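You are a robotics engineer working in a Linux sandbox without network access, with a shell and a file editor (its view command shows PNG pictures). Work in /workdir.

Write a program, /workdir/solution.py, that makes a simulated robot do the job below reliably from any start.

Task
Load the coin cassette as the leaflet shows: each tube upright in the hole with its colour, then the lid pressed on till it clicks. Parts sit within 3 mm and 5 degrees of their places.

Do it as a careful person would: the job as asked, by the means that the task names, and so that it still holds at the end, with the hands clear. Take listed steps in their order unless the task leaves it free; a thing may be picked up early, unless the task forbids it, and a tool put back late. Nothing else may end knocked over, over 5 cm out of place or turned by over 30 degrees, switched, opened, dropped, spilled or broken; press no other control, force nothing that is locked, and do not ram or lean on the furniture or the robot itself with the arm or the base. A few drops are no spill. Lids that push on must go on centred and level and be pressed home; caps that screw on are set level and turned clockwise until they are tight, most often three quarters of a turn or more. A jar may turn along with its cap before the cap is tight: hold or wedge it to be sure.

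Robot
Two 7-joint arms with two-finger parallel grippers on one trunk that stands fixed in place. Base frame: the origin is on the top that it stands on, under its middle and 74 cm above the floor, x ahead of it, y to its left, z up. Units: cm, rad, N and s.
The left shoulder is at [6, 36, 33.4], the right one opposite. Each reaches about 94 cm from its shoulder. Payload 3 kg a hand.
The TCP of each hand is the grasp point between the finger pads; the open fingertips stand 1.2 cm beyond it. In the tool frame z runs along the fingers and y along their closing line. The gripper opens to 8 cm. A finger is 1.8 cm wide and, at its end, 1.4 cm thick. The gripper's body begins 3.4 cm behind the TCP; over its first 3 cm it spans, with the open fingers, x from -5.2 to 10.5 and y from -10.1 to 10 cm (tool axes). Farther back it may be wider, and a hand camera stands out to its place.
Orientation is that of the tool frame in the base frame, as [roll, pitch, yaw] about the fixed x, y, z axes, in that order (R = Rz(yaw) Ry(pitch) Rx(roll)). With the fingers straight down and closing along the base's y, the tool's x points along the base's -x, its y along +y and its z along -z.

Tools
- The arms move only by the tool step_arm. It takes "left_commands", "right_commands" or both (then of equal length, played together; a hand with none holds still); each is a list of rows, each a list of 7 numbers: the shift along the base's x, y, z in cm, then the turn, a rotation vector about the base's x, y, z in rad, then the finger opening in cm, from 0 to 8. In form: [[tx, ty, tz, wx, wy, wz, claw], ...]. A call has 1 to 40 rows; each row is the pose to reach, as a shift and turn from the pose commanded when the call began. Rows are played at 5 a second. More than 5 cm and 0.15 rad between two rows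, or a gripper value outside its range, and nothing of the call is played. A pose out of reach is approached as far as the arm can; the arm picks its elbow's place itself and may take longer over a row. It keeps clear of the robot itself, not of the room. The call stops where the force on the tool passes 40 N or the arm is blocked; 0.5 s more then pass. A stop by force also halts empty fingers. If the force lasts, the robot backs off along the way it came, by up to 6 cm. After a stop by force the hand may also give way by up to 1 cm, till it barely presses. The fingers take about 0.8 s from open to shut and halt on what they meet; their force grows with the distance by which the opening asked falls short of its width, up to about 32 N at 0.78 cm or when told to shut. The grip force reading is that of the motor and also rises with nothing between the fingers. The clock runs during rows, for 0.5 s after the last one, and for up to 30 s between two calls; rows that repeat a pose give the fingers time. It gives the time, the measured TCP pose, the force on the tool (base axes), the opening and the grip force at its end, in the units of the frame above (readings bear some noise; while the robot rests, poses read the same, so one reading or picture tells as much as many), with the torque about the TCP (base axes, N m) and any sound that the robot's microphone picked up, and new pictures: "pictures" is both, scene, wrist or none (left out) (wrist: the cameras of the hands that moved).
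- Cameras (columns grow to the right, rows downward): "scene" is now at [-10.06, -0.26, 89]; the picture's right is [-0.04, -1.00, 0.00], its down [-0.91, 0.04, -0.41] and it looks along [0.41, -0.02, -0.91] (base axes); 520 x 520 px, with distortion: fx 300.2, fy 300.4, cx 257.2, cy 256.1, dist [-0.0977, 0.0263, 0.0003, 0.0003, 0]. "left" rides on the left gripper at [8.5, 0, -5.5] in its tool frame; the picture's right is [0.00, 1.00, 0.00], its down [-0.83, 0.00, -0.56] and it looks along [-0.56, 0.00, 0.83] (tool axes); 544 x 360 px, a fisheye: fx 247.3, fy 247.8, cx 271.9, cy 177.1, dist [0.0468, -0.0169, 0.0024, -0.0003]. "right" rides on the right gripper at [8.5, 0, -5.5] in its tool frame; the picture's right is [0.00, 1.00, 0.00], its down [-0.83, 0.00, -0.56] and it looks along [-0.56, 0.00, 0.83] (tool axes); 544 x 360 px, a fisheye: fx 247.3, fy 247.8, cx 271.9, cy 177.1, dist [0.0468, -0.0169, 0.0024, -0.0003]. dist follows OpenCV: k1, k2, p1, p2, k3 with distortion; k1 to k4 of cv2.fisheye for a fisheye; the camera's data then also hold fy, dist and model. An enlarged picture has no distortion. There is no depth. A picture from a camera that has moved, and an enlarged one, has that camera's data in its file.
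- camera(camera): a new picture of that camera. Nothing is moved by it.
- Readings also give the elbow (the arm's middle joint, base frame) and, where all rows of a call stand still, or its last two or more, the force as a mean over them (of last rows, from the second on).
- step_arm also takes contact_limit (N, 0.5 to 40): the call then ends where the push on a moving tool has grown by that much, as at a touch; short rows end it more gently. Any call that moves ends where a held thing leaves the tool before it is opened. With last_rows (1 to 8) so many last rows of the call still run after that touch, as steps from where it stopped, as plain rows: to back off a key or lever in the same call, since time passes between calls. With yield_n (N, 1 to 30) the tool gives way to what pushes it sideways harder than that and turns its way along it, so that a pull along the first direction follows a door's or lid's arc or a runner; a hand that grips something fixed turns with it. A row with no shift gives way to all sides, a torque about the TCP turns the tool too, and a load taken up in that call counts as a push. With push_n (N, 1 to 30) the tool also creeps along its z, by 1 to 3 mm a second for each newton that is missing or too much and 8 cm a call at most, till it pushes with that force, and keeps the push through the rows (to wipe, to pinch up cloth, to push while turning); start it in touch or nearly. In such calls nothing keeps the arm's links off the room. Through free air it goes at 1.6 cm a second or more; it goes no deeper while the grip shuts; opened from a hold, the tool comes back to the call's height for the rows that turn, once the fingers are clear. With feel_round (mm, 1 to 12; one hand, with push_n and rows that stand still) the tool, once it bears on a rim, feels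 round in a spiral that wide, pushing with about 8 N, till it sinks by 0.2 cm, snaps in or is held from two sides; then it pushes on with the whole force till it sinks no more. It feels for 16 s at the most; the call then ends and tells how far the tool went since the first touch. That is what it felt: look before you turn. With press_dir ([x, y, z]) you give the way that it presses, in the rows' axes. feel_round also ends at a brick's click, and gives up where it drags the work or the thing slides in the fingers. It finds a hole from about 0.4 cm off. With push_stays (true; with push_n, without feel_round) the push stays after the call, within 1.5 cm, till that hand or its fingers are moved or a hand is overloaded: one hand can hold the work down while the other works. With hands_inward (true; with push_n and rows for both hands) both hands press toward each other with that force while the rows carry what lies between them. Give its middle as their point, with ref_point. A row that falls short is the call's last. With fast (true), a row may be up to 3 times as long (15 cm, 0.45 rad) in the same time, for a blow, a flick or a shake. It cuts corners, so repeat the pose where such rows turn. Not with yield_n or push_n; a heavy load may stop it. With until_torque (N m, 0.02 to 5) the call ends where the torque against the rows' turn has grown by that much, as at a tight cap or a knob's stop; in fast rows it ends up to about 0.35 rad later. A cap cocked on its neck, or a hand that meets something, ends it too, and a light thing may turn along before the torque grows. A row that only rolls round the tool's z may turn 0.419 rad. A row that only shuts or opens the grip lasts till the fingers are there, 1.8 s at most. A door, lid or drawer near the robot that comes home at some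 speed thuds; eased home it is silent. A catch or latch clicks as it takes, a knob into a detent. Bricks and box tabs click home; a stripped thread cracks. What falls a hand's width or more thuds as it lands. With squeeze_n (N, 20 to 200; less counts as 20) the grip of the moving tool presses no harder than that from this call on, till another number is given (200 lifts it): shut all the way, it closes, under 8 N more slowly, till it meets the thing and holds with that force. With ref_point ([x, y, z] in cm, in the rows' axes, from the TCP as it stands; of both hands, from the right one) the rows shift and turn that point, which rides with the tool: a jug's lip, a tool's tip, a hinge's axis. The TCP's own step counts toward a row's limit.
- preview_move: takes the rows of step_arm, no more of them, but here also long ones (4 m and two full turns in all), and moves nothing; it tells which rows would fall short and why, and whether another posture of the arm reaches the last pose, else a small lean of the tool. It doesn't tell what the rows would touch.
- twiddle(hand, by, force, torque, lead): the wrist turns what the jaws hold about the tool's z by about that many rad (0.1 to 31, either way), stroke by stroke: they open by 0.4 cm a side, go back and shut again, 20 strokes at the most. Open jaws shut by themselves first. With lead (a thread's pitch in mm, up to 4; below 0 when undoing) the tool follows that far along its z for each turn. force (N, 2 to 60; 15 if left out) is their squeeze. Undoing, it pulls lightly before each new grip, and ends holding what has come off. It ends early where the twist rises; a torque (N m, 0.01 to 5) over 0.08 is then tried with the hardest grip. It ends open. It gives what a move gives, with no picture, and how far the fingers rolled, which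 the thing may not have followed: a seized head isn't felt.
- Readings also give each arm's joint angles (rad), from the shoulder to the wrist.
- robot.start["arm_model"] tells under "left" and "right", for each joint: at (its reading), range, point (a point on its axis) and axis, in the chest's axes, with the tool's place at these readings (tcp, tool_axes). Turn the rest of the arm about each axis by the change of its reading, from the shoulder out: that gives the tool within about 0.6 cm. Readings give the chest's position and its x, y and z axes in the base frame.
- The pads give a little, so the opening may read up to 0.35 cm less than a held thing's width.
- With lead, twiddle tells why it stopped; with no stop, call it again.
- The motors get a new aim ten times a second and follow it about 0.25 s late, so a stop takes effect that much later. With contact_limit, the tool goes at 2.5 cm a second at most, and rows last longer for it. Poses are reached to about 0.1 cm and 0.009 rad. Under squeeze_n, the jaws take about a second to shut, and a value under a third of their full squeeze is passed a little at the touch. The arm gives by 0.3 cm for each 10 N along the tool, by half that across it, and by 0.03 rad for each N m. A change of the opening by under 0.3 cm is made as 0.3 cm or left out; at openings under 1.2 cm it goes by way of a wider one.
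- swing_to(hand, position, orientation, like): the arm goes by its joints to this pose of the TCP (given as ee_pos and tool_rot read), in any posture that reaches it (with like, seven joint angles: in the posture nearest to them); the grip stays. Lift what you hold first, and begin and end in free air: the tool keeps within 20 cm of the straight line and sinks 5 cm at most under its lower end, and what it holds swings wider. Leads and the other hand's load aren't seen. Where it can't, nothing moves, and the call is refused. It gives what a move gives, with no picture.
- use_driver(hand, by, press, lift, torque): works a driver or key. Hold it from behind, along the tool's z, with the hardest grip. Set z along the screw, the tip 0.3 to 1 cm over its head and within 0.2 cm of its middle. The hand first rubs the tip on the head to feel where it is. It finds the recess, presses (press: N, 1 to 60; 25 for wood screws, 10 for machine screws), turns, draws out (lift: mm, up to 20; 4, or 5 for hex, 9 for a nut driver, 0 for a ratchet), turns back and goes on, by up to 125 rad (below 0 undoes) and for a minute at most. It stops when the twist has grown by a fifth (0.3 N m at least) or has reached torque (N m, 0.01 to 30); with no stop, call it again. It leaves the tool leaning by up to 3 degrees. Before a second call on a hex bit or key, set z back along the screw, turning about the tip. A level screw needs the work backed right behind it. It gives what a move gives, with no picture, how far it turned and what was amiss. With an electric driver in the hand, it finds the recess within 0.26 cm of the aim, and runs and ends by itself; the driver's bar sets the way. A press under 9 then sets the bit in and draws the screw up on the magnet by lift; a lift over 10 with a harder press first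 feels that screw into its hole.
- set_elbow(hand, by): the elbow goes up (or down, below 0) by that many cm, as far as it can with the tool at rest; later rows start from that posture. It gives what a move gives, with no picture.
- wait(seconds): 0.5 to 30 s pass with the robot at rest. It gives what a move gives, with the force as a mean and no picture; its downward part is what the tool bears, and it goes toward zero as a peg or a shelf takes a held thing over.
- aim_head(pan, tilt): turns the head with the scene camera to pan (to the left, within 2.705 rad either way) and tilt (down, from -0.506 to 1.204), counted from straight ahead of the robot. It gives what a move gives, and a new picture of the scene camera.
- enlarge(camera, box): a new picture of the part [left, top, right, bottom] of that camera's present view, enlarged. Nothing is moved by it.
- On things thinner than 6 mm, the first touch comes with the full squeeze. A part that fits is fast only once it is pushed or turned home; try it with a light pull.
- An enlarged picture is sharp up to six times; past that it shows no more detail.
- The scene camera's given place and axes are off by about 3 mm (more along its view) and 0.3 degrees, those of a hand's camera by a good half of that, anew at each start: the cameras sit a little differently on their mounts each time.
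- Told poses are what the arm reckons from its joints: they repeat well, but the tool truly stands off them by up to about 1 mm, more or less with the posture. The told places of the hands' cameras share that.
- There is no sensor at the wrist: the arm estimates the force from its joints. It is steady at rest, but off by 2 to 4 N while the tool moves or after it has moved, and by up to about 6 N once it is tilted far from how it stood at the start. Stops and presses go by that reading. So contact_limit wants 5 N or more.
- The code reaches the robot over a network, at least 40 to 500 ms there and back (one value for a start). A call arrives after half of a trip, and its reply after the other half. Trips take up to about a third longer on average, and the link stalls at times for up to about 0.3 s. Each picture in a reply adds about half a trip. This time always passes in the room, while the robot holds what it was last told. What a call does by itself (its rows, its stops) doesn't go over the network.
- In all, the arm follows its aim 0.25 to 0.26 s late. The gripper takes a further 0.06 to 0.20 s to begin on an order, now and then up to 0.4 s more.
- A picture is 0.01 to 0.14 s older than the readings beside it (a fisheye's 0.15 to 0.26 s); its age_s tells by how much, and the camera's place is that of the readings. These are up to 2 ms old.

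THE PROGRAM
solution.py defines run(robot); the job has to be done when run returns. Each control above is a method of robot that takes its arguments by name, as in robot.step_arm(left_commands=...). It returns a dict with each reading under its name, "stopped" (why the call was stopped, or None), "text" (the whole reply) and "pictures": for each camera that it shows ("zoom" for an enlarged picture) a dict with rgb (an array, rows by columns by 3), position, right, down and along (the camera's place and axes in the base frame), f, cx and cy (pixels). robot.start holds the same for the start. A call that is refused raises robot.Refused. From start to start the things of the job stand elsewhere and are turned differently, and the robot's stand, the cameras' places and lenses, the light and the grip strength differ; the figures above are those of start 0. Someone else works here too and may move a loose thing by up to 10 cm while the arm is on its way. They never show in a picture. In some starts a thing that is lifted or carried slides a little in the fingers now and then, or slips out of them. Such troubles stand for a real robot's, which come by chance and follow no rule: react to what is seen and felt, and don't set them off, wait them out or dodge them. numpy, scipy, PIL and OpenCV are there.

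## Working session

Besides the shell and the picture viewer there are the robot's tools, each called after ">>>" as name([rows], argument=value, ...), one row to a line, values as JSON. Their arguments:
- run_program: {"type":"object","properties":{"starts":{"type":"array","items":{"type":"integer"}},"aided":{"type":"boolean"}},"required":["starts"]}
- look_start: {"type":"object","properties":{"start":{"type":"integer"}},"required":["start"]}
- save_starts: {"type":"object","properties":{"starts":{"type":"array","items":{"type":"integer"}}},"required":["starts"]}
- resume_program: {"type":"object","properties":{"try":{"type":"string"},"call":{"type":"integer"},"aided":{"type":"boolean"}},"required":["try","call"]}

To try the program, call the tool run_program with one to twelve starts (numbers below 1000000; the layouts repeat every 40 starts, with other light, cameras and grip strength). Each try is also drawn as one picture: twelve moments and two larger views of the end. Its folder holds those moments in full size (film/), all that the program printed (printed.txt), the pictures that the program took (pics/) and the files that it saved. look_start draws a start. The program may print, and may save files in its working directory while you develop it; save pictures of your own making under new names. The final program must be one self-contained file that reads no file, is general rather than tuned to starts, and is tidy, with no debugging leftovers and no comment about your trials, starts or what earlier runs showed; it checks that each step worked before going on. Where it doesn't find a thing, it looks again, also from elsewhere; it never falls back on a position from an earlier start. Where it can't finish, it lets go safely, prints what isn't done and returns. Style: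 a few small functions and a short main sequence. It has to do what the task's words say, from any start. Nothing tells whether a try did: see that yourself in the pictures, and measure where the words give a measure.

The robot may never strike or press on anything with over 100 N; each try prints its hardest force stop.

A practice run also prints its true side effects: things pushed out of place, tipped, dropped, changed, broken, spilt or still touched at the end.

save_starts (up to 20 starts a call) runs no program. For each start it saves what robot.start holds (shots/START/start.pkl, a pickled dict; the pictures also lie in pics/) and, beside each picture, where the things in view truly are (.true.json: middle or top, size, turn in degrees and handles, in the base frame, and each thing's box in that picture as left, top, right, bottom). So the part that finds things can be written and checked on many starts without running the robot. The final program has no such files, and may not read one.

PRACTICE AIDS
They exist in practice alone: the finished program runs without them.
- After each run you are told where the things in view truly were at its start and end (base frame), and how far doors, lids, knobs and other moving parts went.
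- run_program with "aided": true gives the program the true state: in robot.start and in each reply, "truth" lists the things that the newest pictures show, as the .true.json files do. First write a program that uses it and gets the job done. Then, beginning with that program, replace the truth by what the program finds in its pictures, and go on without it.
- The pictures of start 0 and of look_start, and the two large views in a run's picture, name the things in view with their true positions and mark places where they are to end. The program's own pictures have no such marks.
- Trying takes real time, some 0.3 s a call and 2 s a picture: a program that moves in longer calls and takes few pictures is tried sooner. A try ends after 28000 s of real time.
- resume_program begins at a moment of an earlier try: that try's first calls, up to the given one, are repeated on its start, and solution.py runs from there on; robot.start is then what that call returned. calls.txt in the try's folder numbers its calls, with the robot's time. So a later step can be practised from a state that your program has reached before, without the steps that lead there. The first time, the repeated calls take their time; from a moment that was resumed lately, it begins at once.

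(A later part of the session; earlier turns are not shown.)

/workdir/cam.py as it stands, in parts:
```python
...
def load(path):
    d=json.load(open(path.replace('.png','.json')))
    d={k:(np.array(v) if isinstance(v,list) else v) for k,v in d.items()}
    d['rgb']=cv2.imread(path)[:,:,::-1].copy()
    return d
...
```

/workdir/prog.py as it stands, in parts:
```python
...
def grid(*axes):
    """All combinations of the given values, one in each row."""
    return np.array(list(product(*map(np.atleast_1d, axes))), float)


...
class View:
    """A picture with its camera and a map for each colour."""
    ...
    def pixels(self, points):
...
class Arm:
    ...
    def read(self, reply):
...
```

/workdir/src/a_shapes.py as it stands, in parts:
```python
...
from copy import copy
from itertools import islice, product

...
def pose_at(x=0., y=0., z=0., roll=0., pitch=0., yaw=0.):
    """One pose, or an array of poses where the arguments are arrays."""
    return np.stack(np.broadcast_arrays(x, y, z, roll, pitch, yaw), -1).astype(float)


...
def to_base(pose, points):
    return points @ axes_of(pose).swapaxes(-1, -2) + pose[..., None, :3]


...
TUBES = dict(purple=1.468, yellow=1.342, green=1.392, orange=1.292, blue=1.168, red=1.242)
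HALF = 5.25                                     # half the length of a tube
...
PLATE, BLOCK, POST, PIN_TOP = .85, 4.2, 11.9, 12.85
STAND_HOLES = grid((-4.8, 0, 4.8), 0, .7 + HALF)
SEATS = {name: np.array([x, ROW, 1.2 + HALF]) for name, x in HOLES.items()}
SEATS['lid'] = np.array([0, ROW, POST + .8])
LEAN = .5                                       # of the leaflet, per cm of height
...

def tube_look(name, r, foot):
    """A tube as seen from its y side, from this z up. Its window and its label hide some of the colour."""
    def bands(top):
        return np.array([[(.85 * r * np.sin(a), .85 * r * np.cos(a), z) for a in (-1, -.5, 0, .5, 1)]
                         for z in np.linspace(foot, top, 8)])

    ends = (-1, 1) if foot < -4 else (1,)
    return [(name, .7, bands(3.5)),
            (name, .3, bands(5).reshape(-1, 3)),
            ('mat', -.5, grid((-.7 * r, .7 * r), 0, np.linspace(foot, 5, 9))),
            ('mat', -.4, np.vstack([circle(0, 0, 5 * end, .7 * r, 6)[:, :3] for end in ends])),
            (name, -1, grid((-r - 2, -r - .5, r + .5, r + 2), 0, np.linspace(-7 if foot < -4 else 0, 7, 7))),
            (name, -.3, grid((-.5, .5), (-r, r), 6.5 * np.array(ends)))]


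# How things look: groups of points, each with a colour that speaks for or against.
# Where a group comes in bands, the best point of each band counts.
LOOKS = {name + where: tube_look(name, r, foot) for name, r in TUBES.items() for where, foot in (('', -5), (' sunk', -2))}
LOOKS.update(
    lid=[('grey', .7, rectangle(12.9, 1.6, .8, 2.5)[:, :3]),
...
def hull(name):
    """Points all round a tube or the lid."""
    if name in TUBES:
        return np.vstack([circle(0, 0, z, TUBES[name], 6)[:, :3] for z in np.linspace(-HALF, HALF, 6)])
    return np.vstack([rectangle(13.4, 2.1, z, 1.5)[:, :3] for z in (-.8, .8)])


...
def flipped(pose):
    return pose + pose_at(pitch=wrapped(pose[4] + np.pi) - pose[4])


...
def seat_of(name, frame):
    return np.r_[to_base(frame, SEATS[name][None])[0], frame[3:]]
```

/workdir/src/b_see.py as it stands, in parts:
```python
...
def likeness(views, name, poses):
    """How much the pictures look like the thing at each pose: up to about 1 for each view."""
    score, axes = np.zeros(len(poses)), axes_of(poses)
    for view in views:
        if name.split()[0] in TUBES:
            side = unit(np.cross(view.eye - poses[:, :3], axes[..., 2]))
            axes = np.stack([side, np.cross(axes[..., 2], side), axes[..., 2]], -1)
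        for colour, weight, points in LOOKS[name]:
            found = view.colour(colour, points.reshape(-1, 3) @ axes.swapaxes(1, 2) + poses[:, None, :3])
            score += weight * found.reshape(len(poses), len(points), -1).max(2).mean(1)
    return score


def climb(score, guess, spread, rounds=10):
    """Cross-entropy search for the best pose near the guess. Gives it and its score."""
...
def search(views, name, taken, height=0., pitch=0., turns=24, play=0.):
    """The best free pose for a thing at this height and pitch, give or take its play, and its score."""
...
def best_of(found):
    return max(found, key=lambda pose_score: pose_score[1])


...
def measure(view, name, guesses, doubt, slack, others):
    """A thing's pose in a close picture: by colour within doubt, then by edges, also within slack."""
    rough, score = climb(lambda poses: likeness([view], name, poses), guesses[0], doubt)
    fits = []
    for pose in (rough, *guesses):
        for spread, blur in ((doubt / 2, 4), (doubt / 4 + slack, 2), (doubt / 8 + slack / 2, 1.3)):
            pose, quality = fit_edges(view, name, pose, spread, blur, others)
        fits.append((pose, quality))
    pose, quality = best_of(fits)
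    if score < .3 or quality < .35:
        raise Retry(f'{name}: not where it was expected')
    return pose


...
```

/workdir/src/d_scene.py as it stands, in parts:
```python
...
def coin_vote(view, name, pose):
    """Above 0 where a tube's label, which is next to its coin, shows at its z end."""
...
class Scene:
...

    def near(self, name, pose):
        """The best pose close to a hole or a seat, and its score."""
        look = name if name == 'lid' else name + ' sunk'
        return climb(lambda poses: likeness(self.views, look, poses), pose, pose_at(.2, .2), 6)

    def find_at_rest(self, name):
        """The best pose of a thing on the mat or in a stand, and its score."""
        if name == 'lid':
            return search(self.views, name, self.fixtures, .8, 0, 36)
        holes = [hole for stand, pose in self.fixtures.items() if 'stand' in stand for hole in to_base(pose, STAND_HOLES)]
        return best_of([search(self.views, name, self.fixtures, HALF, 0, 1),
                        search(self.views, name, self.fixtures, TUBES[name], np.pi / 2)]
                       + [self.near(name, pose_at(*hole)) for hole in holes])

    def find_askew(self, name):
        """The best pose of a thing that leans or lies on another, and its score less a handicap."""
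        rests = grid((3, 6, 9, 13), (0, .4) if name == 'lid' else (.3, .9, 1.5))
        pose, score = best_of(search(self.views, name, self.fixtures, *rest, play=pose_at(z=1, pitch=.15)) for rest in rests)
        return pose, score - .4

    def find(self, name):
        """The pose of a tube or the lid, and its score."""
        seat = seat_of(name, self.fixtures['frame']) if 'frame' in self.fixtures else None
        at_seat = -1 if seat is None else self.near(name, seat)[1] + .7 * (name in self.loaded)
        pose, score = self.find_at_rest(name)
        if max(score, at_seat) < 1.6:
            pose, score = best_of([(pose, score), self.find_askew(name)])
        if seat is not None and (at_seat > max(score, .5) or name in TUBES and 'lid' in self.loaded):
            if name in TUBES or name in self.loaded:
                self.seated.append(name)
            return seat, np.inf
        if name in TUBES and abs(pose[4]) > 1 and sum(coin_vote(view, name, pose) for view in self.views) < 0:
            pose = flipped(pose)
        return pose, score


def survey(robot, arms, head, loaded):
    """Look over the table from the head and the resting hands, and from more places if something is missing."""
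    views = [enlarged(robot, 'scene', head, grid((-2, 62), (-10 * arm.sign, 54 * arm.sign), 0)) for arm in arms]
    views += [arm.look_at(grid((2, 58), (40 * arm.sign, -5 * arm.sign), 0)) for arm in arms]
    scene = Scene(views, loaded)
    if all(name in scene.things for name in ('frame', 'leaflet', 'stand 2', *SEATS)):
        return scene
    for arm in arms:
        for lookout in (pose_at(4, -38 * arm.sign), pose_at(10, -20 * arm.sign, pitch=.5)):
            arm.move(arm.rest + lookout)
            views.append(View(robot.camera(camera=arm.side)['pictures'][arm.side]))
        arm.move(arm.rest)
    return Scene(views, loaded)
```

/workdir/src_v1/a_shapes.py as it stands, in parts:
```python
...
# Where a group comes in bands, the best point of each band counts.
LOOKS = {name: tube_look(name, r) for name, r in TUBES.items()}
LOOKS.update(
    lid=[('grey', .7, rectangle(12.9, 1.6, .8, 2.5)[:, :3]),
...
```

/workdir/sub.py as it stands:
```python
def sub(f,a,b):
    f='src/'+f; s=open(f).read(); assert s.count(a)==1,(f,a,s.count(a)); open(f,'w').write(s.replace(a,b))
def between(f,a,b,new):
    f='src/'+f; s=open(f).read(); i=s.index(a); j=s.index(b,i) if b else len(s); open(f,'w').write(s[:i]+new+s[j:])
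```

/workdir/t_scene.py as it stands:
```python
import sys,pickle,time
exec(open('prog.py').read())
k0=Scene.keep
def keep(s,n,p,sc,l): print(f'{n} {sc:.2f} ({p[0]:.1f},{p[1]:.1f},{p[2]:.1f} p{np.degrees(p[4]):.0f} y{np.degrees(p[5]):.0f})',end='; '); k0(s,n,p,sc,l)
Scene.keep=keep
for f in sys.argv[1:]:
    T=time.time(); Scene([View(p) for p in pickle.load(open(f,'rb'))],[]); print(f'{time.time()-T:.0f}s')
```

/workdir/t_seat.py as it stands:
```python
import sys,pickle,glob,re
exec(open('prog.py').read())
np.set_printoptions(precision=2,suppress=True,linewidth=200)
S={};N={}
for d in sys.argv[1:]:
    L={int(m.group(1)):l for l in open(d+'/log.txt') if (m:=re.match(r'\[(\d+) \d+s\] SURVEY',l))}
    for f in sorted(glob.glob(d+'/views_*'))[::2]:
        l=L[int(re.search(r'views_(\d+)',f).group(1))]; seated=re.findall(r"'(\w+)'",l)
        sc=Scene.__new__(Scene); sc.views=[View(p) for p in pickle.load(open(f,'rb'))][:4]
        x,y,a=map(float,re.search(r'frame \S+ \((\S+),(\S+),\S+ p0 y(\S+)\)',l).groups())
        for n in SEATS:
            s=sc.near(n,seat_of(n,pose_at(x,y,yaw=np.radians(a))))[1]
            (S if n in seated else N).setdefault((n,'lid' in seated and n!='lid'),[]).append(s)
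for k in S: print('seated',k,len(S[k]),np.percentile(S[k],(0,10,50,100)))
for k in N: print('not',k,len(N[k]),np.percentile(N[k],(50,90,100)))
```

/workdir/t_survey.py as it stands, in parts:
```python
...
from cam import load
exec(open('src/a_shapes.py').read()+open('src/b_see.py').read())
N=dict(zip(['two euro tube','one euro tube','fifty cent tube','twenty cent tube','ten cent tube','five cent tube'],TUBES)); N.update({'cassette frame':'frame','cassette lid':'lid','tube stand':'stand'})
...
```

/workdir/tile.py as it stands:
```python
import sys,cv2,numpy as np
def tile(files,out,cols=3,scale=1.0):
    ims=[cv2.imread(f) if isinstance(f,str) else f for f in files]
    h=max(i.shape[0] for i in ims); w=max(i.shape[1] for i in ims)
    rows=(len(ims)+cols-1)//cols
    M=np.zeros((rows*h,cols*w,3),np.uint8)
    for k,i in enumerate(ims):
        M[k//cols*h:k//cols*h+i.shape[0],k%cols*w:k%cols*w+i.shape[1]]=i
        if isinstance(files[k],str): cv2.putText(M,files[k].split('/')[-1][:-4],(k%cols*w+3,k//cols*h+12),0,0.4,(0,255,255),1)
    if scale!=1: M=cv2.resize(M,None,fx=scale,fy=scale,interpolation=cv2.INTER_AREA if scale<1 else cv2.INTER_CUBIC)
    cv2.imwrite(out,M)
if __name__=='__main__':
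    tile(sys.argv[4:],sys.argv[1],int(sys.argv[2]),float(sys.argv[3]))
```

```bash
cd /workdir && export OMP_NUM_THREADS=1 && cat > t_map.py <<'E'
import sys,pickle
from tile import tile
exec(open('prog.py').read())
ims=[]; a=sys.argv[1:]
while a:
    f,c,x,y,r=a[:5]; a=a[5:]; x,y,r=float(x),float(y),float(r)
    for p in pickle.load(open(f,'rb'))[1:4]:
        v=View(p); u=v.pixels(grid((x-r,x+r),(y-r,y+r),(0,11))); cc=(u.min(0)+u.max(0))/2; h=np.ptp(u,axis=0).max()/2
        M=np.array([[1,0,h-cc[0]],[0,1,h-cc[1]]])*110/h
        ims+=[cv2.warpAffine(i,M,(220,220)) for i in (p['rgb'][:,:,::-1],cv2.cvtColor(np.uint8(v.maps[c]*255),8))]
        hsv=cv2.cvtColor(np.exp(v.tint),cv2.COLOR_RGB2HSV); m=v.maps[c]>.8
        print(np.histogram(hsv[m][:,1],np.arange(.15,.7,.05))[0])
tile(ims,'v/a.png',6)
E
timeout 100 python t_map.py runs/016_start24/views_436.pkl purple 37 0 9 runs/016_start4/views_013.pkl purple 35 0 9 runs/016_start13/views_013.pkl purple 42 8 9
```

```text
[  0   8  46 133 131  44   0   0   0   0]
[ 0  3  3 12 10 16  1  0  0  0]
[  0   6  26  47  67 236  66   6   0   0]
[  0   4  56 128 158  55   0   0   0   0]
[  0   0   3  55 154 190  62   0   0   0]
[  0   0  13 120 290  77   4   0   0   0]
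[  5   7  21  48 165 323 312 162   0   0]
[ 2  9 44 20 28 46 12  0  0  0]
[  0   2   3  24  67 119 430 223   0   0]
```

View /workdir/v/a.png

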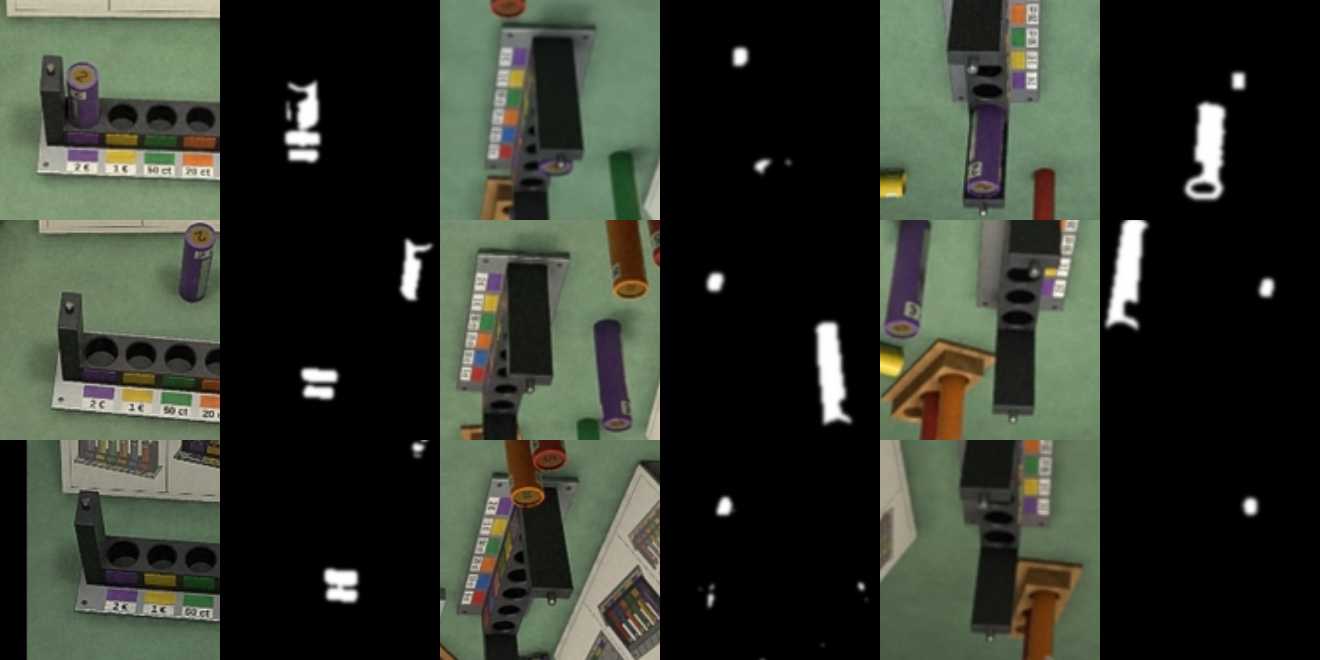

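```bash
cd /workdir && export OMP_NUM_THREADS=1 && python - <<'E'
s=open('t_seat.py').read()
s=s.replace("            (S if n","""            if n!='lid' and 'lid' not in seated and (s<1 if n in seated else s>.7):
                p=seat_of(n,pose_at(x,y,yaw=np.radians(a))); print(f[5:],n,n in seated,round(s,2),np.array([likeness([v],n+' sunk',p[None])[0] for v in sc.views]),(x,y,a),re.search(n+r' [^;]*',l).group(0))
            (S if n""").replace("for k in S:","for k in []:").replace("for k in N:","for k in []:")
open('t_seat2.py','w').write(s)
E
timeout 400 python t_seat2.py runs/016_start* runs/013_start{2,11}
```

```text
016_start13/views_013.pkl purple False 1.46 [-0.69 -0.7  -0.81 -0.2 ] (41.3, -1.7, 266.0) purple 1.90 (43.8,-30.2,1.5 p90 y30)
016_start13/views_013.pkl yellow False 0.76 [-0.7  -0.69 -0.68 -0.18] (41.3, -1.7, 266.0) yellow 1.92 (19.5,21.6,5.2 p0 y0)
016_start13/views_062.pkl purple False 1.46 [-0.71 -0.71 -0.82 -0.21] (41.2, -1.7, 265.0) purple 2.58 (31.3,20.3,1.5 p90 y115)
016_start13/views_096.pkl purple False 1.48 [-0.71 -0.71 -0.81 -0.19] (41.2, -1.7, 265.0) purple 2.57 (31.2,20.4,1.5 p90 y114)
016_start13/views_130.pkl purple False 1.2 [-0.72 -0.71 -0.8  -0.3 ] (41.2, -1.7, 265.0) purple 2.56 (31.3,20.4,1.5 p90 y115)
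016_start13/views_130.pkl yellow False 0.97 [-0.71 -0.69 -0.7  -0.27] (41.2, -1.7, 265.0) yellow 2.22 (26.2,29.0,1.3 p90 y94)
016_start14/views_422.pkl purple True 0.46 [ 0.63  0.   -0.28 -0.12] (36.7, 9.7, 262.0) purple inf (38.3,19.1,6.5 p0 y262)
016_start14/views_483.pkl purple True 0.43 [ 0.62  0.   -0.3  -0.13] (36.7, 9.7, 262.0) purple inf (38.3,19.1,6.5 p0 y262)
016_start14/views_531.pkl purple True 0.42 [ 0.63  0.   -0.28 -0.11] (36.7, 9.7, 262.0) purple inf (38.3,19.0,6.5 p0 y262)
016_start14/views_597.pkl purple True 0.5 [ 0.61  0.   -0.3  -0.02] (36.7, 9.7, 262.0) purple inf (38.3,19.0,6.5 p0 y262)
016_start4/views_246.pkl yellow True 0.96 [ 0.61  0.64 -0.34 -0.03] (32.1, -8.6, 265.0) yellow inf (33.0,-3.0,6.5 p0 y265)
013_start2/views_013.pkl red False 0.89 [-0.68 -0.67 -0.44 -0.77] (37.4, 2.4, 277.0) red 1.35 (38.3,28.9,6.0 p0 y0)
013_start2/views_067.pkl red False 0.9 [-0.67 -0.67 -0.34 -0.73] (37.4, 2.4, 277.0) red 1.42 (38.4,28.5,6.0 p0 y0)
013_start2/views_122.pkl blue False 0.74 [-0.67 -0.67 -0.22 -0.28] (37.4, 2.4, 277.0) blue 1.82 (35.2,-19.5,6.0 p0 y0)
013_start2/views_122.pkl red False 0.76 [-0.67 -0.67 -0.47 -0.63] (37.4, 2.4, 277.0) red 1.54 (38.3,28.5,6.0 p0 y0)
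```

```bash
cd /workdir && export OMP_NUM_THREADS=1 && python - <<'E'
from sub import *
old=open('src_v1/a_shapes.py').read()
between('a_shapes.py','def tube_look(','# How things look',old[old.index('def tube_look('):old.index('# How things look')])
sub('a_shapes.py',"""LOOKS = {name + where: tube_look(name, r, foot) for name, r in TUBES.items() for where, foot in (('', -5), (' sunk', -2))}
""","""LOOKS = {name: tube_look(name, r) for name, r in TUBES.items()}
""")
sub('b_see.py',"name.split()[0] in TUBES:\n            side","name in TUBES:\n            side")
s=open('t_seat.py').read().replace("sc.near(n,seat_of(n,pose_at(x,y,yaw=np.radians(a))))[1]","likeness(sc.views,n,seat_of(n,pose_at(x,y,yaw=np.radians(a)))[None])[0]"); open('t_seat.py','w').write(s)
E
./build.sh; timeout 400 python t_seat.py runs/016_start* runs/013_start{2,11}
```

```text
993 prog.py
seated ('purple', False) 28 [-0.06 -0.02  0.9   1.44]
seated ('yellow', False) 18 [0.51 0.55 0.93 1.94]
seated ('green', False) 14 [0.53 0.64 0.94 1.3 ]
seated ('orange', False) 12 [0.32 0.33 0.83 1.66]
seated ('blue', False) 8 [0.8  0.9  1.07 1.56]
seated ('red', False) 4 [0.92 0.93 0.95 1.09]
seated ('purple', True) 1 [-0.2 -0.2 -0.2 -0.2]
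seated ('yellow', True) 1 [0.3 0.3 0.3 0.3]
seated ('green', True) 1 [0.4 0.4 0.4 0.4]
seated ('orange', True) 1 [-0.5 -0.5 -0.5 -0.5]
seated ('red', True) 1 [0.1 0.1 0.1 0.1]
seated ('lid', False) 1 [2.8 2.8 2.8 2.8]
not ('purple', False) 18 [-1.38 -1.14 -0.99]
not ('yellow', False) 28 [-1.52 -1.27 -0.97]
not ('green', False) 32 [-1.67 -1.26 -0.79]
not ('orange', False) 34 [-1.54 -1.32 -0.89]
not ('blue', False) 38 [-1.58 -1.26 -1.01]
not ('red', False) 42 [-1.37 -1.04 -0.99]
not ('lid', False) 46 [-0.02  0.26  0.55]
not ('blue', True) 1 [0.18 0.18 0.18]
```

```bash
cd /workdir && export OMP_NUM_THREADS=1 && python - <<'E'
from sub import *
between('d_scene.py','    def near(','def survey(','''    def find_at_rest(self, name):
        """The best pose of a thing on the mat or in a hole, and its score."""
        if name == 'lid':
            return search(self.views, name, self.fixtures, .8, 0, 36)
        holes = [hole for thing, pose in self.fixtures.items() for hole in to_base(pose, HOLES_IN[thing.split()[0]])]
        return best_of([search(self.views, name, self.fixtures, HALF, 0, 1),
                        search(self.views, name, self.fixtures, TUBES[name], np.pi / 2)]
                       + [climb(partial(likeness, self.views, name), pose_at(*hole), pose_at(.2, .2), 6) for hole in holes])

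    def find_askew(self, name):
        """The best pose of a thing that leans or lies on another, and its score less a handicap."""
        rests = grid((3, 6, 9, 13), (0, .4) if name == 'lid' else (.3, .9, 1.5))
        pose, score = best_of(search(self.views, name, self.fixtures, *rest, play=pose_at(z=1, pitch=.15)) for rest in rests)
        return pose, score - .4

    def is_seated(self, name, elsewhere):
        """Whether the pictures show a thing in its seat, partly hidden there, rather than elsewhere."""
        seen = likeness(self.views, name, seat_of(name, self.fixtures['frame'])[None])[0]
        if name == 'lid':
            return name in self.loaded and seen > 1
        return 'lid' in self.loaded or seen + 1 + .7 * (name in self.loaded) > max(elsewhere, .5)

    def find(self, name):
        """The pose of a tube or the lid, and its score."""
        pose, score = self.find_at_rest(name)
        if 'frame' in self.fixtures and self.is_seated(name, score):
            self.seated.append(name)
            return seat_of(name, self.fixtures['frame']), np.inf
        if score < 1.6:
            pose, score = best_of([(pose, score), self.find_askew(name)])
        if name in TUBES and abs(pose[4]) > 1 and sum(coin_vote(view, name, pose) for view in self.views) < 0:
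            pose = flipped(pose)
        return pose, score


''')
sub('d_scene.py',"for thing, pose in self.fixtures.items() for hole in to_base(pose, HOLES_IN[thing.split()[0]])]","for thing in HOLES_IN if thing in self.fixtures\n                 for hole in to_base(self.fixtures[thing], HOLES_IN[thing])]")
sub('a_shapes.py',"STAND_HOLES = grid((-4.8, 0, 4.8), 0, .7 + HALF)\n","")
sub('a_shapes.py',"SEATS['lid'] = ","HOLES_IN = {'frame': np.array(list(SEATS.values())), **dict.fromkeys(('stand 1', 'stand 2'), grid((-4.8, 0, 4.8), 0, .7 + HALF))}\nSEATS['lid'] = ")
sub('a_shapes.py',"from itertools","from functools import partial\nfrom itertools")
sub('b_see.py',"climb(lambda poses: likeness([view], name, poses), guesses[0], doubt)","climb(partial(likeness, [view], name), guesses[0], doubt)")
E
./build.sh; timeout 400 python t_scene.py runs/016_start13/views_{013,130}.pkl runs/016_start14/views_{013,597}.pkl runs/016_start24/views_436.pkl runs/016_start25/views_013.pkl | sed 's/,0.0 p0//g; s/ p0 y0//g'
```

```text
994 prog.py
frame 4.74 (41.3,-1.7 y265); leaflet 3.54 (50.9,-6.4 y-4); tape 1.09 (65.9,-48.7 y0); stand 1 2.29 (33.2,-30.7 y296); stand 2 1.98 (40.1,29.4 y78); purple 1.90 (43.7,-30.2,1.5 p90 y30); yellow 1.91 (19.5,21.6,5.2); green 1.93 (10.3,-24.2,5.2); orange 1.99 (39.5,24.5,6.0); blue 1.99 (30.9,-26.8,6.0); red 1.41 (40.3,29.2,6.0); lid 3.00 (20.6,-10.2,0.8 p0 y351); 17s
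frame 4.75 (41.2,-1.7 y265); leaflet 3.57 (50.9,-6.6 y-4); tape 1.10 (65.9,-48.6 y0); stand 1 2.27 (33.2,-30.7 y296); stand 2 1.97 (40.0,28.9 y79); purple 2.56 (31.3,20.4,1.5 p90 y115); yellow 2.22 (26.2,29.0,1.3 p90 y94); green 1.86 (10.3,-24.2,5.2); orange 2.01 (39.5,24.4,6.0); blue 2.03 (31.0,-26.8,6.0); red 1.41 (40.3,29.1,6.0); lid 3.01 (20.6,-10.2,0.8 p0 y171); 16s
frame 3.79 (36.7,9.7 y263); leaflet 3.46 (53.3,4.1 y1); tape 1.81 (65.0,-37.9 y0); stand 1 2.51 (33.8,36.4 y273); stand 2 2.21 (37.8,-17.2 y266); purple 2.33 (26.1,-21.3,1.5 p90 y175); yellow 2.47 (37.5,48.8,5.2); green 1.10 (12.6,-1.6,5.2); orange 1.45 (34.3,31.7,6.0); blue 2.47 (38.3,-12.4,6.0); red 1.45 (33.9,36.7,6.0); lid 2.86 (14.9,16.0,0.8 p0 y32); 23s
frame 3.63 (36.7,9.7 y262); leaflet 3.47 (53.4,4.1 y1); tape 1.81 (64.9,-37.9 y0); stand 1 2.54 (33.7,36.2 y93); stand 2 2.41 (37.7,-17.1 y87); purple inf (38.3,19.0,6.4 p0 y262); yellow inf (37.8,15.3,6.4 p0 y262); green inf (37.3,11.5,6.4 p0 y262); orange inf (36.8,7.7,6.4 p0 y262); blue inf (36.3,4.0,6.4 p0 y262); red inf (35.8,0.2,6.4 p0 y262); lid 3.54 (17.7,3.7,0.8 p0 y269); 12s
frame 3.46 (37.8,-7.1 y268); leaflet 3.42 (52.4,-10.6 y-1); tape 1.16 (65.1,-57.4 y0); stand 1 2.89 (22.3,7.6 y274); stand 2 1.63 (35.7,-32.0 y266); purple inf (38.6,2.4,6.5 p0 y268); yellow 2.47 (54.9,24.1,1.3 p-90 y2); green 2.34 (47.8,-19.3,5.2); orange 2.96 (18.0,2.2,3.0 p111 y171); blue 1.34 (36.4,-27.2,6.0); red 1.92 (33.2,24.6,5.2); lid 2.47 (15.1,-14.7,0.8 p0 y39); 20s
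frame 4.49 (38.7,-7.6 y283); leaflet 3.44 (53.2,-3.9 y-0); tape 1.30 (65.6,-53.6 y0); stand 1 3.06 (21.0,9.8 y232); stand 2 2.63 (33.6,-31.8 y270); purple 2.24 (47.4,-25.9,5.2); yellow 2.35 (18.1,26.6,5.2); green 1.76 (27.9,-44.7,1.4 p90 y245); orange 2.59 (18.0,6.3,6.0); blue 1.97 (33.8,-27.3,6.0); red 2.14 (21.1,10.2,6.0); lid 2.92 (20.9,-22.0,0.8 p0 y291); 13s
```

>>> run_program(starts=[0,1,3,5,6,7,8,9,10,12,15,16])

```text
start 0: the program ran to its end; ended at 540 s after 271 calls; force stops 0; side effects: none; picture: runs/017_start0/film.png
truly, at the start (base frame, cm): cassette frame middle [40.1, -1.0, 6.4], turned -79.0 degrees; two euro tube middle [46.9, -29.9, 5.3], turned 19.0 degrees; one euro tube middle [22.0, 12.2, 5.3], turned 63.0 degrees; fifty cent tube middle [12.0, -25.4, 5.3], turned 38.0 degrees; twenty cent tube middle [42.7, 23.2, 6.0], turned -66.0 degrees; ten cent tube middle [24.5, -24.4, 6.0], turned -101.0 degrees; five cent tube middle [43.0, 28.0, 6.0], turned -77.0 degrees; cassette lid middle [18.9, -6.2, 0.8], turned -123.0 degrees; masking tape middle [65.8, -48.0, 1.3], turned -90.0 degrees; tube stand middle [43.0, 28.0, 1.4], turned -94.0 degrees; leaflet middle [58.9, -3.5, 13.3], turned -91.0 degrees; oil can middle [66.8, -72.0, 9.3], turned -70.0 degrees
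truly, at the end (base frame, cm): cassette frame middle [40.3, -1.0, 6.4], turned -78.0 degrees; two euro tube middle [38.7, 8.4, 6.5], turned 107.0 degrees; one euro tube middle [39.5, 4.7, 6.5], turned 135.0 degrees; fifty cent tube middle [15.4, -31.2, 1.4], turned -129.0 degrees; twenty cent tube middle [42.7, 23.2, 6.0], turned -66.0 degrees; ten cent tube middle [42.0, -33.0, 5.3], turned 137.0 degrees; five cent tube middle [43.0, 28.0, 6.0], turned -77.0 degrees; cassette lid middle [18.9, -6.2, 0.8], turned -123.0 degrees
green: no way to carry it
the right hand did not get where it was sent
green: no way to reach it
green: no way to reach it
green: no way to reach it
green: no way to reach it
green: no way to reach it
green: no way to reach it
green: no way to reach it
green: no way to reach it
green: no way to reach it
green: no way to reach it
green: no way to reach it
green: no way to reach it
green: no way to reach it
not done: green, orange, blue, red, lid

start 1: the program ran to its end; ended at 636 s after 396 calls; force stops 0; side effects: none; picture: runs/017_start1/film.png
truly, at the start (base frame, cm): cassette frame middle [39.9, -8.9, 6.4], turned -102.0 degrees; two euro tube middle [47.8, -27.9, 5.3], turned -10.0 degrees; one euro tube middle [34.2, 9.3, 5.3], turned 70.0 degrees; fifty cent tube middle [41.7, -43.2, 5.3], turned -6.0 degrees; twenty cent tube middle [23.7, 0.0, 6.0], turned -45.0 degrees; ten cent tube middle [30.9, -33.4, 6.0], turned -101.0 degrees; five cent tube middle [22.3, 4.6, 6.0], turned -56.0 degrees; cassette lid middle [16.4, -20.8, 0.8], turned -169.0 degrees; leaflet middle [61.8, -12.3, 13.3], turned -88.0 degrees; tube stand middle [30.7, -38.1, 1.4], turned -92.0 degrees
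truly, at the end (base frame, cm): cassette frame middle [39.9, -8.9, 6.4], turned -102.0 degrees; two euro tube middle [42.2, 0.3, 6.5], turned 84.0 degrees; one euro tube middle [41.4, -3.5, 6.5], turned 28.0 degrees; fifty cent tube middle [40.7, -7.1, 6.5], turned 103.0 degrees; twenty cent tube middle [39.9, -10.9, 6.5], turned 169.0 degrees; ten cent tube middle [39.1, -14.6, 6.5], turned 38.0 degrees; five cent tube middle [38.4, -18.3, 6.5], turned -172.0 degrees; cassette lid middle [40.3, -9.0, 12.7], turned -102.0 degrees
done

start 3: the program ran to its end; ended at 751 s after 430 calls; force stops 0; side effects: none; picture: runs/017_start3/film.png
truly, at the start (base frame, cm): cassette frame middle [34.0, -6.7, 6.4], turned -102.0 degrees; two euro tube middle [23.6, -37.9, 5.3], turned 164.0 degrees; one euro tube middle [20.2, 13.1, 5.3], turned -174.0 degrees; fifty cent tube middle [28.4, -49.1, 5.3], turned -142.0 degrees; twenty cent tube middle [30.6, 14.9, 6.0], turned -64.0 degrees; ten cent tube middle [37.7, -31.1, 6.0], turned -128.0 degrees; five cent tube middle [30.7, 19.7, 6.0], turned -75.0 degrees; cassette lid middle [21.2, -19.7, 0.8], turned -84.0 degrees; leaflet middle [58.9, 7.1, 13.3], turned -84.0 degrees
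truly, at the end (base frame, cm): cassette frame middle [34.0, -6.7, 6.4], turned -102.0 degrees; two euro tube middle [36.4, 2.4, 6.5], turned -103.0 degrees; one euro tube middle [35.6, -1.3, 6.5], turned -171.0 degrees; fifty cent tube middle [34.8, -5.0, 6.5], turned -155.0 degrees; twenty cent tube middle [34.0, -8.7, 6.5], turned -46.0 degrees; ten cent tube middle [33.2, -12.4, 6.5], turned -156.0 degrees; five cent tube middle [32.3, -16.2, 6.5], turned -147.0 degrees; cassette lid middle [34.4, -6.8, 12.7], turned -102.0 degrees
done

start 5: the program ran to its end; ended at 1785 s after 1121 calls; force stops 1, the hardest at 40 N; side effects: pressed on wally- with the arm or base; picture: runs/017_start5/film.png
truly, at the start (base frame, cm): cassette frame middle [25.2, -14.5, 6.4], turned 68.0 degrees; two euro tube middle [1.1, -16.0, 5.3], turned -53.0 degrees; one euro tube middle [28.1, 17.2, 5.3], turned 91.0 degrees; fifty cent tube middle [33.0, -33.3, 5.3], turned 180.0 degrees; twenty cent tube middle [10.8, 6.9, 6.0], turned -71.0 degrees; ten cent tube middle [22.4, -34.2, 6.0], turned -99.0 degrees; five cent tube middle [11.6, 11.7, 6.0], turned -82.0 degrees; cassette lid middle [10.3, -13.0, 0.8], turned -82.0 degrees; leaflet middle [47.5, -19.4, 13.3], turned -88.0 degrees
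truly, at the end (base frame, cm): cassette frame middle [25.2, -14.5, 6.4], turned 68.0 degrees; two euro tube middle [21.3, -23.2, 6.5], turned -165.0 degrees; one euro tube middle [22.7, -19.6, 6.5], turned -156.0 degrees; fifty cent tube middle [24.1, -16.1, 6.5], turned 53.0 degrees; twenty cent tube middle [10.8, 6.9, 6.0], turned -71.0 degrees; ten cent tube middle [22.4, -34.2, 6.0], turned -99.0 degrees; five cent tube middle [11.5, 11.7, 6.0], turned -83.0 degrees; cassette lid middle [39.3, 18.2, 0.8], turned 30.0 degrees
purple: no way to carry it
purple: no way to carry it
purple: something is in its way
purple: no way to carry it
lid: something is in its way
orange: something is in the way of the fingers
orange: something is in the way of the fingers
orange: something is in the way of the fingers
orange: something is in the way of the fingers
orange: something is in the way of the fingers
orange: something is in the way of the fingers
orange: something is in the way of the fingers
orange: something is in the way of the fingers
orange: something is in the way of the fingers
orange: something is in the way of the fingers
orange: something is in the way of the fingers
orange: something is in the way of the fingers
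orange: something is in the way of the fingers
orange: something is in the way of the fingers
orange: something is in the way of the fingers
not done: orange, blue, red, lid

start 6: the program ran to its end; ended at 666 s after 304 calls; force stops 0; side effects: none; picture: runs/017_start6/film.png
truly, at the start (base frame, cm): cassette frame middle [45.0, 0.9, 6.4], turned -90.0 degrees; two euro tube middle [22.0, -36.0, 5.3], turned -65.0 degrees; one euro tube middle [16.2, 1.2, 5.3], turned -172.0 degrees; twenty cent tube middle [33.6, 16.1, 6.0], turned -64.0 degrees; ten cent tube middle [45.0, -28.0, 6.0], turned -91.0 degrees; five cent tube middle [33.7, 20.9, 6.0], turned -75.0 degrees; cassette lid middle [27.2, -6.6, 0.8], turned -70.0 degrees; leaflet middle [61.9, -9.9, 13.3], turned -90.0 degrees; tube stand middle [33.7, 20.9, 1.4], turned -92.0 degrees; tube stand middle [45.7, -32.7, 1.4], turned -82.0 degrees
truly, at the end (base frame, cm): cassette frame middle [45.0, 0.9, 6.4], turned -90.0 degrees; two euro tube middle [45.5, 10.4, 6.5], turned -21.0 degrees; one euro tube middle [45.4, 6.6, 6.5], turned 99.0 degrees; fifty cent tube middle [16.7, -45.2, 5.3], turned -159.0 degrees; twenty cent tube middle [50.9, 27.1, 5.3], turned -79.0 degrees; ten cent tube middle [45.0, -28.0, 6.0], turned -91.0 degrees; five cent tube middle [33.7, 20.9, 6.0], turned -75.0 degrees; cassette lid middle [22.2, -8.1, 0.8], turned -70.0 degrees
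lid: something is in the way of the fingers
green: no way to reach it
green: no way to reach it
green: no way to reach it
green: no way to reach it
green: no way to reach it
green: no way to reach it
green: no way to reach it
green: no way to reach it
green: no way to reach it
green: no way to reach it
green: no way to reach it
green: no way to reach it
green: no way to reach it
not done: green, orange, blue, red, lid

start 7: the program ran to its end; ended at 799 s after 343 calls; force stops 0; side effects: none; picture: runs/017_start7/film.png
truly, at the start (base frame, cm): cassette frame middle [23.9, -17.6, 6.4], turned 174.0 degrees; two euro tube middle [19.4, -32.9, 5.3], turned 74.0 degrees; one euro tube middle [41.1, -5.3, 5.3], turned -164.0 degrees; fifty cent tube middle [41.9, -38.3, 5.3], turned -111.0 degrees; twenty cent tube middle [35.8, 12.1, 6.0], turned -58.0 degrees; ten cent tube middle [31.9, -35.3, 6.0], turned -104.0 degrees; five cent tube middle [35.5, 16.8, 6.0], turned -69.0 degrees; cassette lid middle [24.0, 11.6, 0.8], turned 101.0 degrees; leaflet middle [56.3, -14.8, 13.3], turned -91.0 degrees; tube stand middle [35.5, 16.8, 1.4], turned -86.0 degrees; tube stand middle [31.5, -40.1, 1.4], turned -95.0 degrees
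truly, at the end (base frame, cm): cassette frame middle [23.9, -17.6, 6.4], turned 174.0 degrees; two euro tube middle [21.1, -6.0, 5.3], turned 44.0 degrees; one euro tube middle [41.1, -5.3, 5.3], turned -164.0 degrees; fifty cent tube middle [41.9, -38.3, 5.3], turned -111.0 degrees; twenty cent tube middle [35.8, 12.1, 6.0], turned -58.0 degrees; ten cent tube middle [31.9, -35.3, 6.0], turned -104.0 degrees; five cent tube middle [35.5, 16.8, 6.0], turned -69.0 degrees; cassette lid middle [24.0, 11.6, 0.8], turned 101.0 degrees
purple: the fingers did not get it
purple: it was moved
purple: it was moved
purple: not where it was expected
purple: the fingers did not get it
purple: the fingers did not get it
purple: the fingers did not get it
purple: not where it was expected
purple: the fingers did not get it
purple: it was moved
purple: not where it was expected
purple: it was moved
purple: the fingers did not get it
not done: purple, yellow, green, orange, blue, red, lid

start 8: the program ran to its end; ended at 428 s after 208 calls; force stops 0; side effects: none; picture: runs/017_start8/film.png
truly, at the start (base frame, cm): cassette frame middle [34.9, -8.7, 6.4], turned -105.0 degrees; two euro tube middle [20.7, -30.8, 5.3], turned -123.0 degrees; one euro tube middle [39.4, 15.2, 5.3], turned 61.0 degrees; fifty cent tube middle [28.9, -49.5, 5.3], turned -149.0 degrees; twenty cent tube middle [14.2, -0.1, 6.0], turned -102.0 degrees; ten cent tube middle [41.4, -30.2, 6.0], turned -111.0 degrees; five cent tube middle [17.2, 3.6, 6.0], turned -113.0 degrees; cassette lid middle [7.5, -15.7, 0.8], turned 173.0 degrees; leaflet middle [57.2, -10.0, 13.3], turned -90.0 degrees; tube stand middle [40.4, -34.9, 1.4], turned -102.0 degrees
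truly, at the end (base frame, cm): cassette frame middle [34.8, -8.7, 6.4], turned -105.0 degrees; two euro tube middle [43.8, -2.6, 3.5], turned 104.0 degrees; one euro tube middle [39.0, 18.3, 5.3], turned 59.0 degrees; fifty cent tube middle [28.9, -49.5, 5.3], turned -149.0 degrees; twenty cent tube middle [14.2, -0.1, 6.0], turned -102.0 degrees; ten cent tube middle [41.4, -30.2, 6.0], turned -111.0 degrees; five cent tube middle [17.2, 3.6, 6.0], turned -113.0 degrees; cassette lid middle [7.5, -15.7, 0.8], turned 173.0 degrees
the right hand did not get where it was sent
purple: no way to reach it
purple: no way to reach it
purple: no way to reach it
purple: no way to reach it
purple: no way to reach it
purple: no way to reach it
purple: no way to reach it
purple: no way to reach it
purple: no way to reach it
purple: no way to reach it
purple: no way to reach it
not done: purple, yellow, green, orange, blue, red, lid

start 9: the program ran to its end; ended at 979 s after 573 calls; force stops 0; side effects: none; picture: runs/017_start9/film.png
truly, at the start (base frame, cm): cassette frame middle [40.9, -0.9, 6.4], turned -94.0 degrees; two euro tube middle [17.8, -27.9, 5.3], turned -166.0 degrees; one euro tube middle [24.7, 30.7, 5.3], turned -176.0 degrees; fifty cent tube middle [26.0, -23.8, 5.3], turned 61.0 degrees; twenty cent tube middle [36.6, 20.9, 6.0], turned -96.0 degrees; ten cent tube middle [43.5, -23.1, 6.0], turned -122.0 degrees; five cent tube middle [39.3, 24.8, 6.0], turned -107.0 degrees; cassette lid middle [18.2, 2.8, 0.8], turned -46.0 degrees; leaflet middle [61.3, -8.8, 13.3], turned -88.0 degrees; tube stand middle [39.3, 24.8, 1.4], turned -124.0 degrees; tube stand middle [41.6, -27.6, 1.4], turned -113.0 degrees
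truly, at the end (base frame, cm): cassette frame middle [40.9, -0.9, 6.4], turned -94.0 degrees; two euro tube middle [41.9, 8.5, 6.5], turned 140.0 degrees; one euro tube middle [41.7, 4.8, 6.5], turned 90.0 degrees; fifty cent tube middle [41.4, 0.9, 6.5], turned 12.0 degrees; twenty cent tube middle [41.1, -2.9, 6.5], turned -70.0 degrees; ten cent tube middle [40.8, -6.6, 6.5], turned -149.0 degrees; five cent tube middle [40.5, -10.4, 6.5], turned 128.0 degrees; cassette lid middle [41.3, -0.9, 12.7], turned -94.0 degrees
purple: no way to carry it
purple: not where it was expected
purple: not where it was expected
purple: not where it was expected
done

start 10: the program ran to its end; ended at 737 s after 404 calls; force stops 0; side effects: none; picture: runs/017_start10/film.png
truly, at the start (base frame, cm): cassette frame middle [24.9, -6.5, 6.4], turned -92.0 degrees; two euro tube middle [36.4, -11.8, 5.3], turned -3.0 degrees; one euro tube middle [27.3, 16.9, 5.3], turned -165.0 degrees; fifty cent tube middle [5.2, -14.6, 5.3], turned 72.0 degrees; twenty cent tube middle [36.3, 18.2, 6.0], turned -55.0 degrees; ten cent tube middle [30.9, -28.7, 6.0], turned -108.0 degrees; five cent tube middle [35.7, 23.0, 6.0], turned -66.0 degrees; cassette lid middle [14.8, -4.1, 0.8], turned -94.0 degrees; leaflet middle [51.9, -11.8, 13.3], turned -92.0 degrees; tube stand middle [35.7, 23.0, 1.4], turned -83.0 degrees; tube stand middle [30.2, -33.5, 1.4], turned -99.0 degrees
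truly, at the end (base frame, cm): cassette frame middle [24.9, -6.5, 6.4], turned -92.0 degrees; two euro tube middle [25.7, 2.9, 6.5], turned 84.0 degrees; one euro tube middle [25.5, -0.9, 6.5], turned -137.0 degrees; fifty cent tube middle [25.3, -4.6, 6.5], turned 115.0 degrees; twenty cent tube middle [25.2, -8.4, 6.5], turned -118.0 degrees; ten cent tube middle [25.1, -12.3, 6.5], turned 25.0 degrees; five cent tube middle [24.9, -16.0, 6.5], turned -38.0 degrees; cassette lid middle [14.8, -4.1, 0.8], turned -94.0 degrees
lid: no way to reach it
lid: no way to reach it
lid: no way to reach it
lid: no way to reach it
lid: no way to reach it
lid: no way to reach it
lid: no way to reach it
lid: no way to reach it
lid: no way to reach it
lid: no way to reach it
lid: no way to reach it
lid: no way to reach it
lid: no way to reach it
lid: no way to reach it
lid: no way to reach it
not done: lid

start 12: the program ran to its end; ended at 925 s after 472 calls; force stops 0; side effects: none; picture: runs/017_start12/film.png
truly, at the start (base frame, cm): cassette frame middle [37.3, 10.2, 6.4], turned -85.0 degrees; two euro tube middle [28.4, -4.3, 5.3], turned 6.0 degrees; one euro tube middle [19.3, 23.8, 5.3], turned -35.0 degrees; fifty cent tube middle [47.6, -16.4, 5.3], turned 24.0 degrees; twenty cent tube middle [40.4, 34.9, 6.0], turned -54.0 degrees; ten cent tube middle [34.2, -16.3, 6.0], turned -70.0 degrees; five cent tube middle [39.7, 39.7, 6.0], turned -65.0 degrees; cassette lid middle [14.4, 4.7, 0.8], turned -102.0 degrees; leaflet middle [55.7, 8.3, 13.3], turned -89.0 degrees; tube stand middle [39.7, 39.7, 1.4], turned -82.0 degrees; tube stand middle [36.6, -20.5, 1.4], turned -61.0 degrees
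truly, at the end (base frame, cm): cassette frame middle [37.3, 10.2, 6.4], turned -85.0 degrees; two euro tube middle [36.8, 19.7, 6.5], turned 85.0 degrees; one euro tube middle [37.1, 15.8, 6.5], turned 125.0 degrees; fifty cent tube middle [37.5, 12.1, 6.5], turned 119.0 degrees; twenty cent tube middle [37.8, 8.3, 6.5], turned 117.0 degrees; ten cent tube middle [38.1, 4.5, 6.5], turned -170.0 degrees; five cent tube middle [38.5, 0.8, 6.5], turned 33.0 degrees; cassette lid middle [37.7, 10.2, 12.7], turned -85.0 degrees
the right hand did not get where it was sent
the left hand did not get where it was sent
the left hand did not get where it was sent
done

start 15: the program ran to its end; ended at 602 s after 373 calls; force stops 0; side effects: none; picture: runs/017_start15/film.png
truly, at the start (base frame, cm): cassette frame middle [38.7, -11.8, 6.4], turned 85.0 degrees; two euro tube middle [43.3, -31.1, 5.3], turned 115.0 degrees; one euro tube middle [17.0, 13.3, 5.3], turned -112.0 degrees; twenty cent tube middle [34.5, 14.9, 6.0], turned -96.0 degrees; ten cent tube middle [20.8, -32.0, 6.0], turned -89.0 degrees; five cent tube middle [37.3, 18.9, 6.0], turned -107.0 degrees; cassette lid middle [17.6, -10.3, 0.8], turned 135.0 degrees; leaflet middle [60.3, -3.3, 13.3], turned -93.0 degrees; tube stand middle [37.3, 18.9, 1.4], turned -124.0 degrees
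truly, at the end (base frame, cm): cassette frame middle [38.7, -11.8, 6.4], turned 85.0 degrees; two euro tube middle [37.5, -21.2, 6.5], turned 65.0 degrees; one euro tube middle [37.8, -17.4, 6.5], turned -132.0 degrees; fifty cent tube middle [38.1, -13.6, 6.5], turned 36.0 degrees; twenty cent tube middle [38.5, -9.9, 6.5], turned 123.0 degrees; ten cent tube middle [38.8, -6.1, 6.5], turned -94.0 degrees; five cent tube middle [39.1, -2.3, 6.5], turned -83.0 degrees; cassette lid middle [38.3, -11.8, 12.7], turned -95.0 degrees
done

start 16: the program ran to its end; ended at 805 s after 418 calls; force stops 0; side effects: none; picture: runs/017_start16/film.png
truly, at the start (base frame, cm): cassette frame middle [34.2, -16.7, 6.4], turned -88.0 degrees; one euro tube middle [34.7, 25.0, 5.3], turned 11.0 degrees; fifty cent tube middle [24.8, -21.0, 5.3], turned 34.0 degrees; twenty cent tube middle [36.3, 2.7, 6.0], turned -68.0 degrees; ten cent tube middle [22.1, -33.4, 6.0], turned -111.0 degrees; five cent tube middle [36.9, 7.4, 6.0], turned -79.0 degrees; cassette lid middle [15.8, 1.4, 0.8], turned -93.0 degrees; leaflet middle [57.1, -17.6, 13.3], turned -92.0 degrees; tube stand middle [36.9, 7.4, 1.4], turned -96.0 degrees
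truly, at the end (base frame, cm): cassette frame middle [34.2, -16.7, 6.4], turned -88.0 degrees; two euro tube middle [34.2, -7.2, 6.5], turned -16.0 degrees; one euro tube middle [34.4, -11.0, 6.5], turned -92.0 degrees; fifty cent tube middle [34.5, -14.7, 6.5], turned 126.0 degrees; twenty cent tube middle [34.7, -18.6, 6.5], turned -52.0 degrees; ten cent tube middle [34.8, -22.3, 6.5], turned -50.0 degrees; five cent tube middle [34.9, -26.2, 6.5], turned -152.0 degrees; cassette lid middle [34.6, -16.7, 12.7], turned -88.0 degrees
done
```

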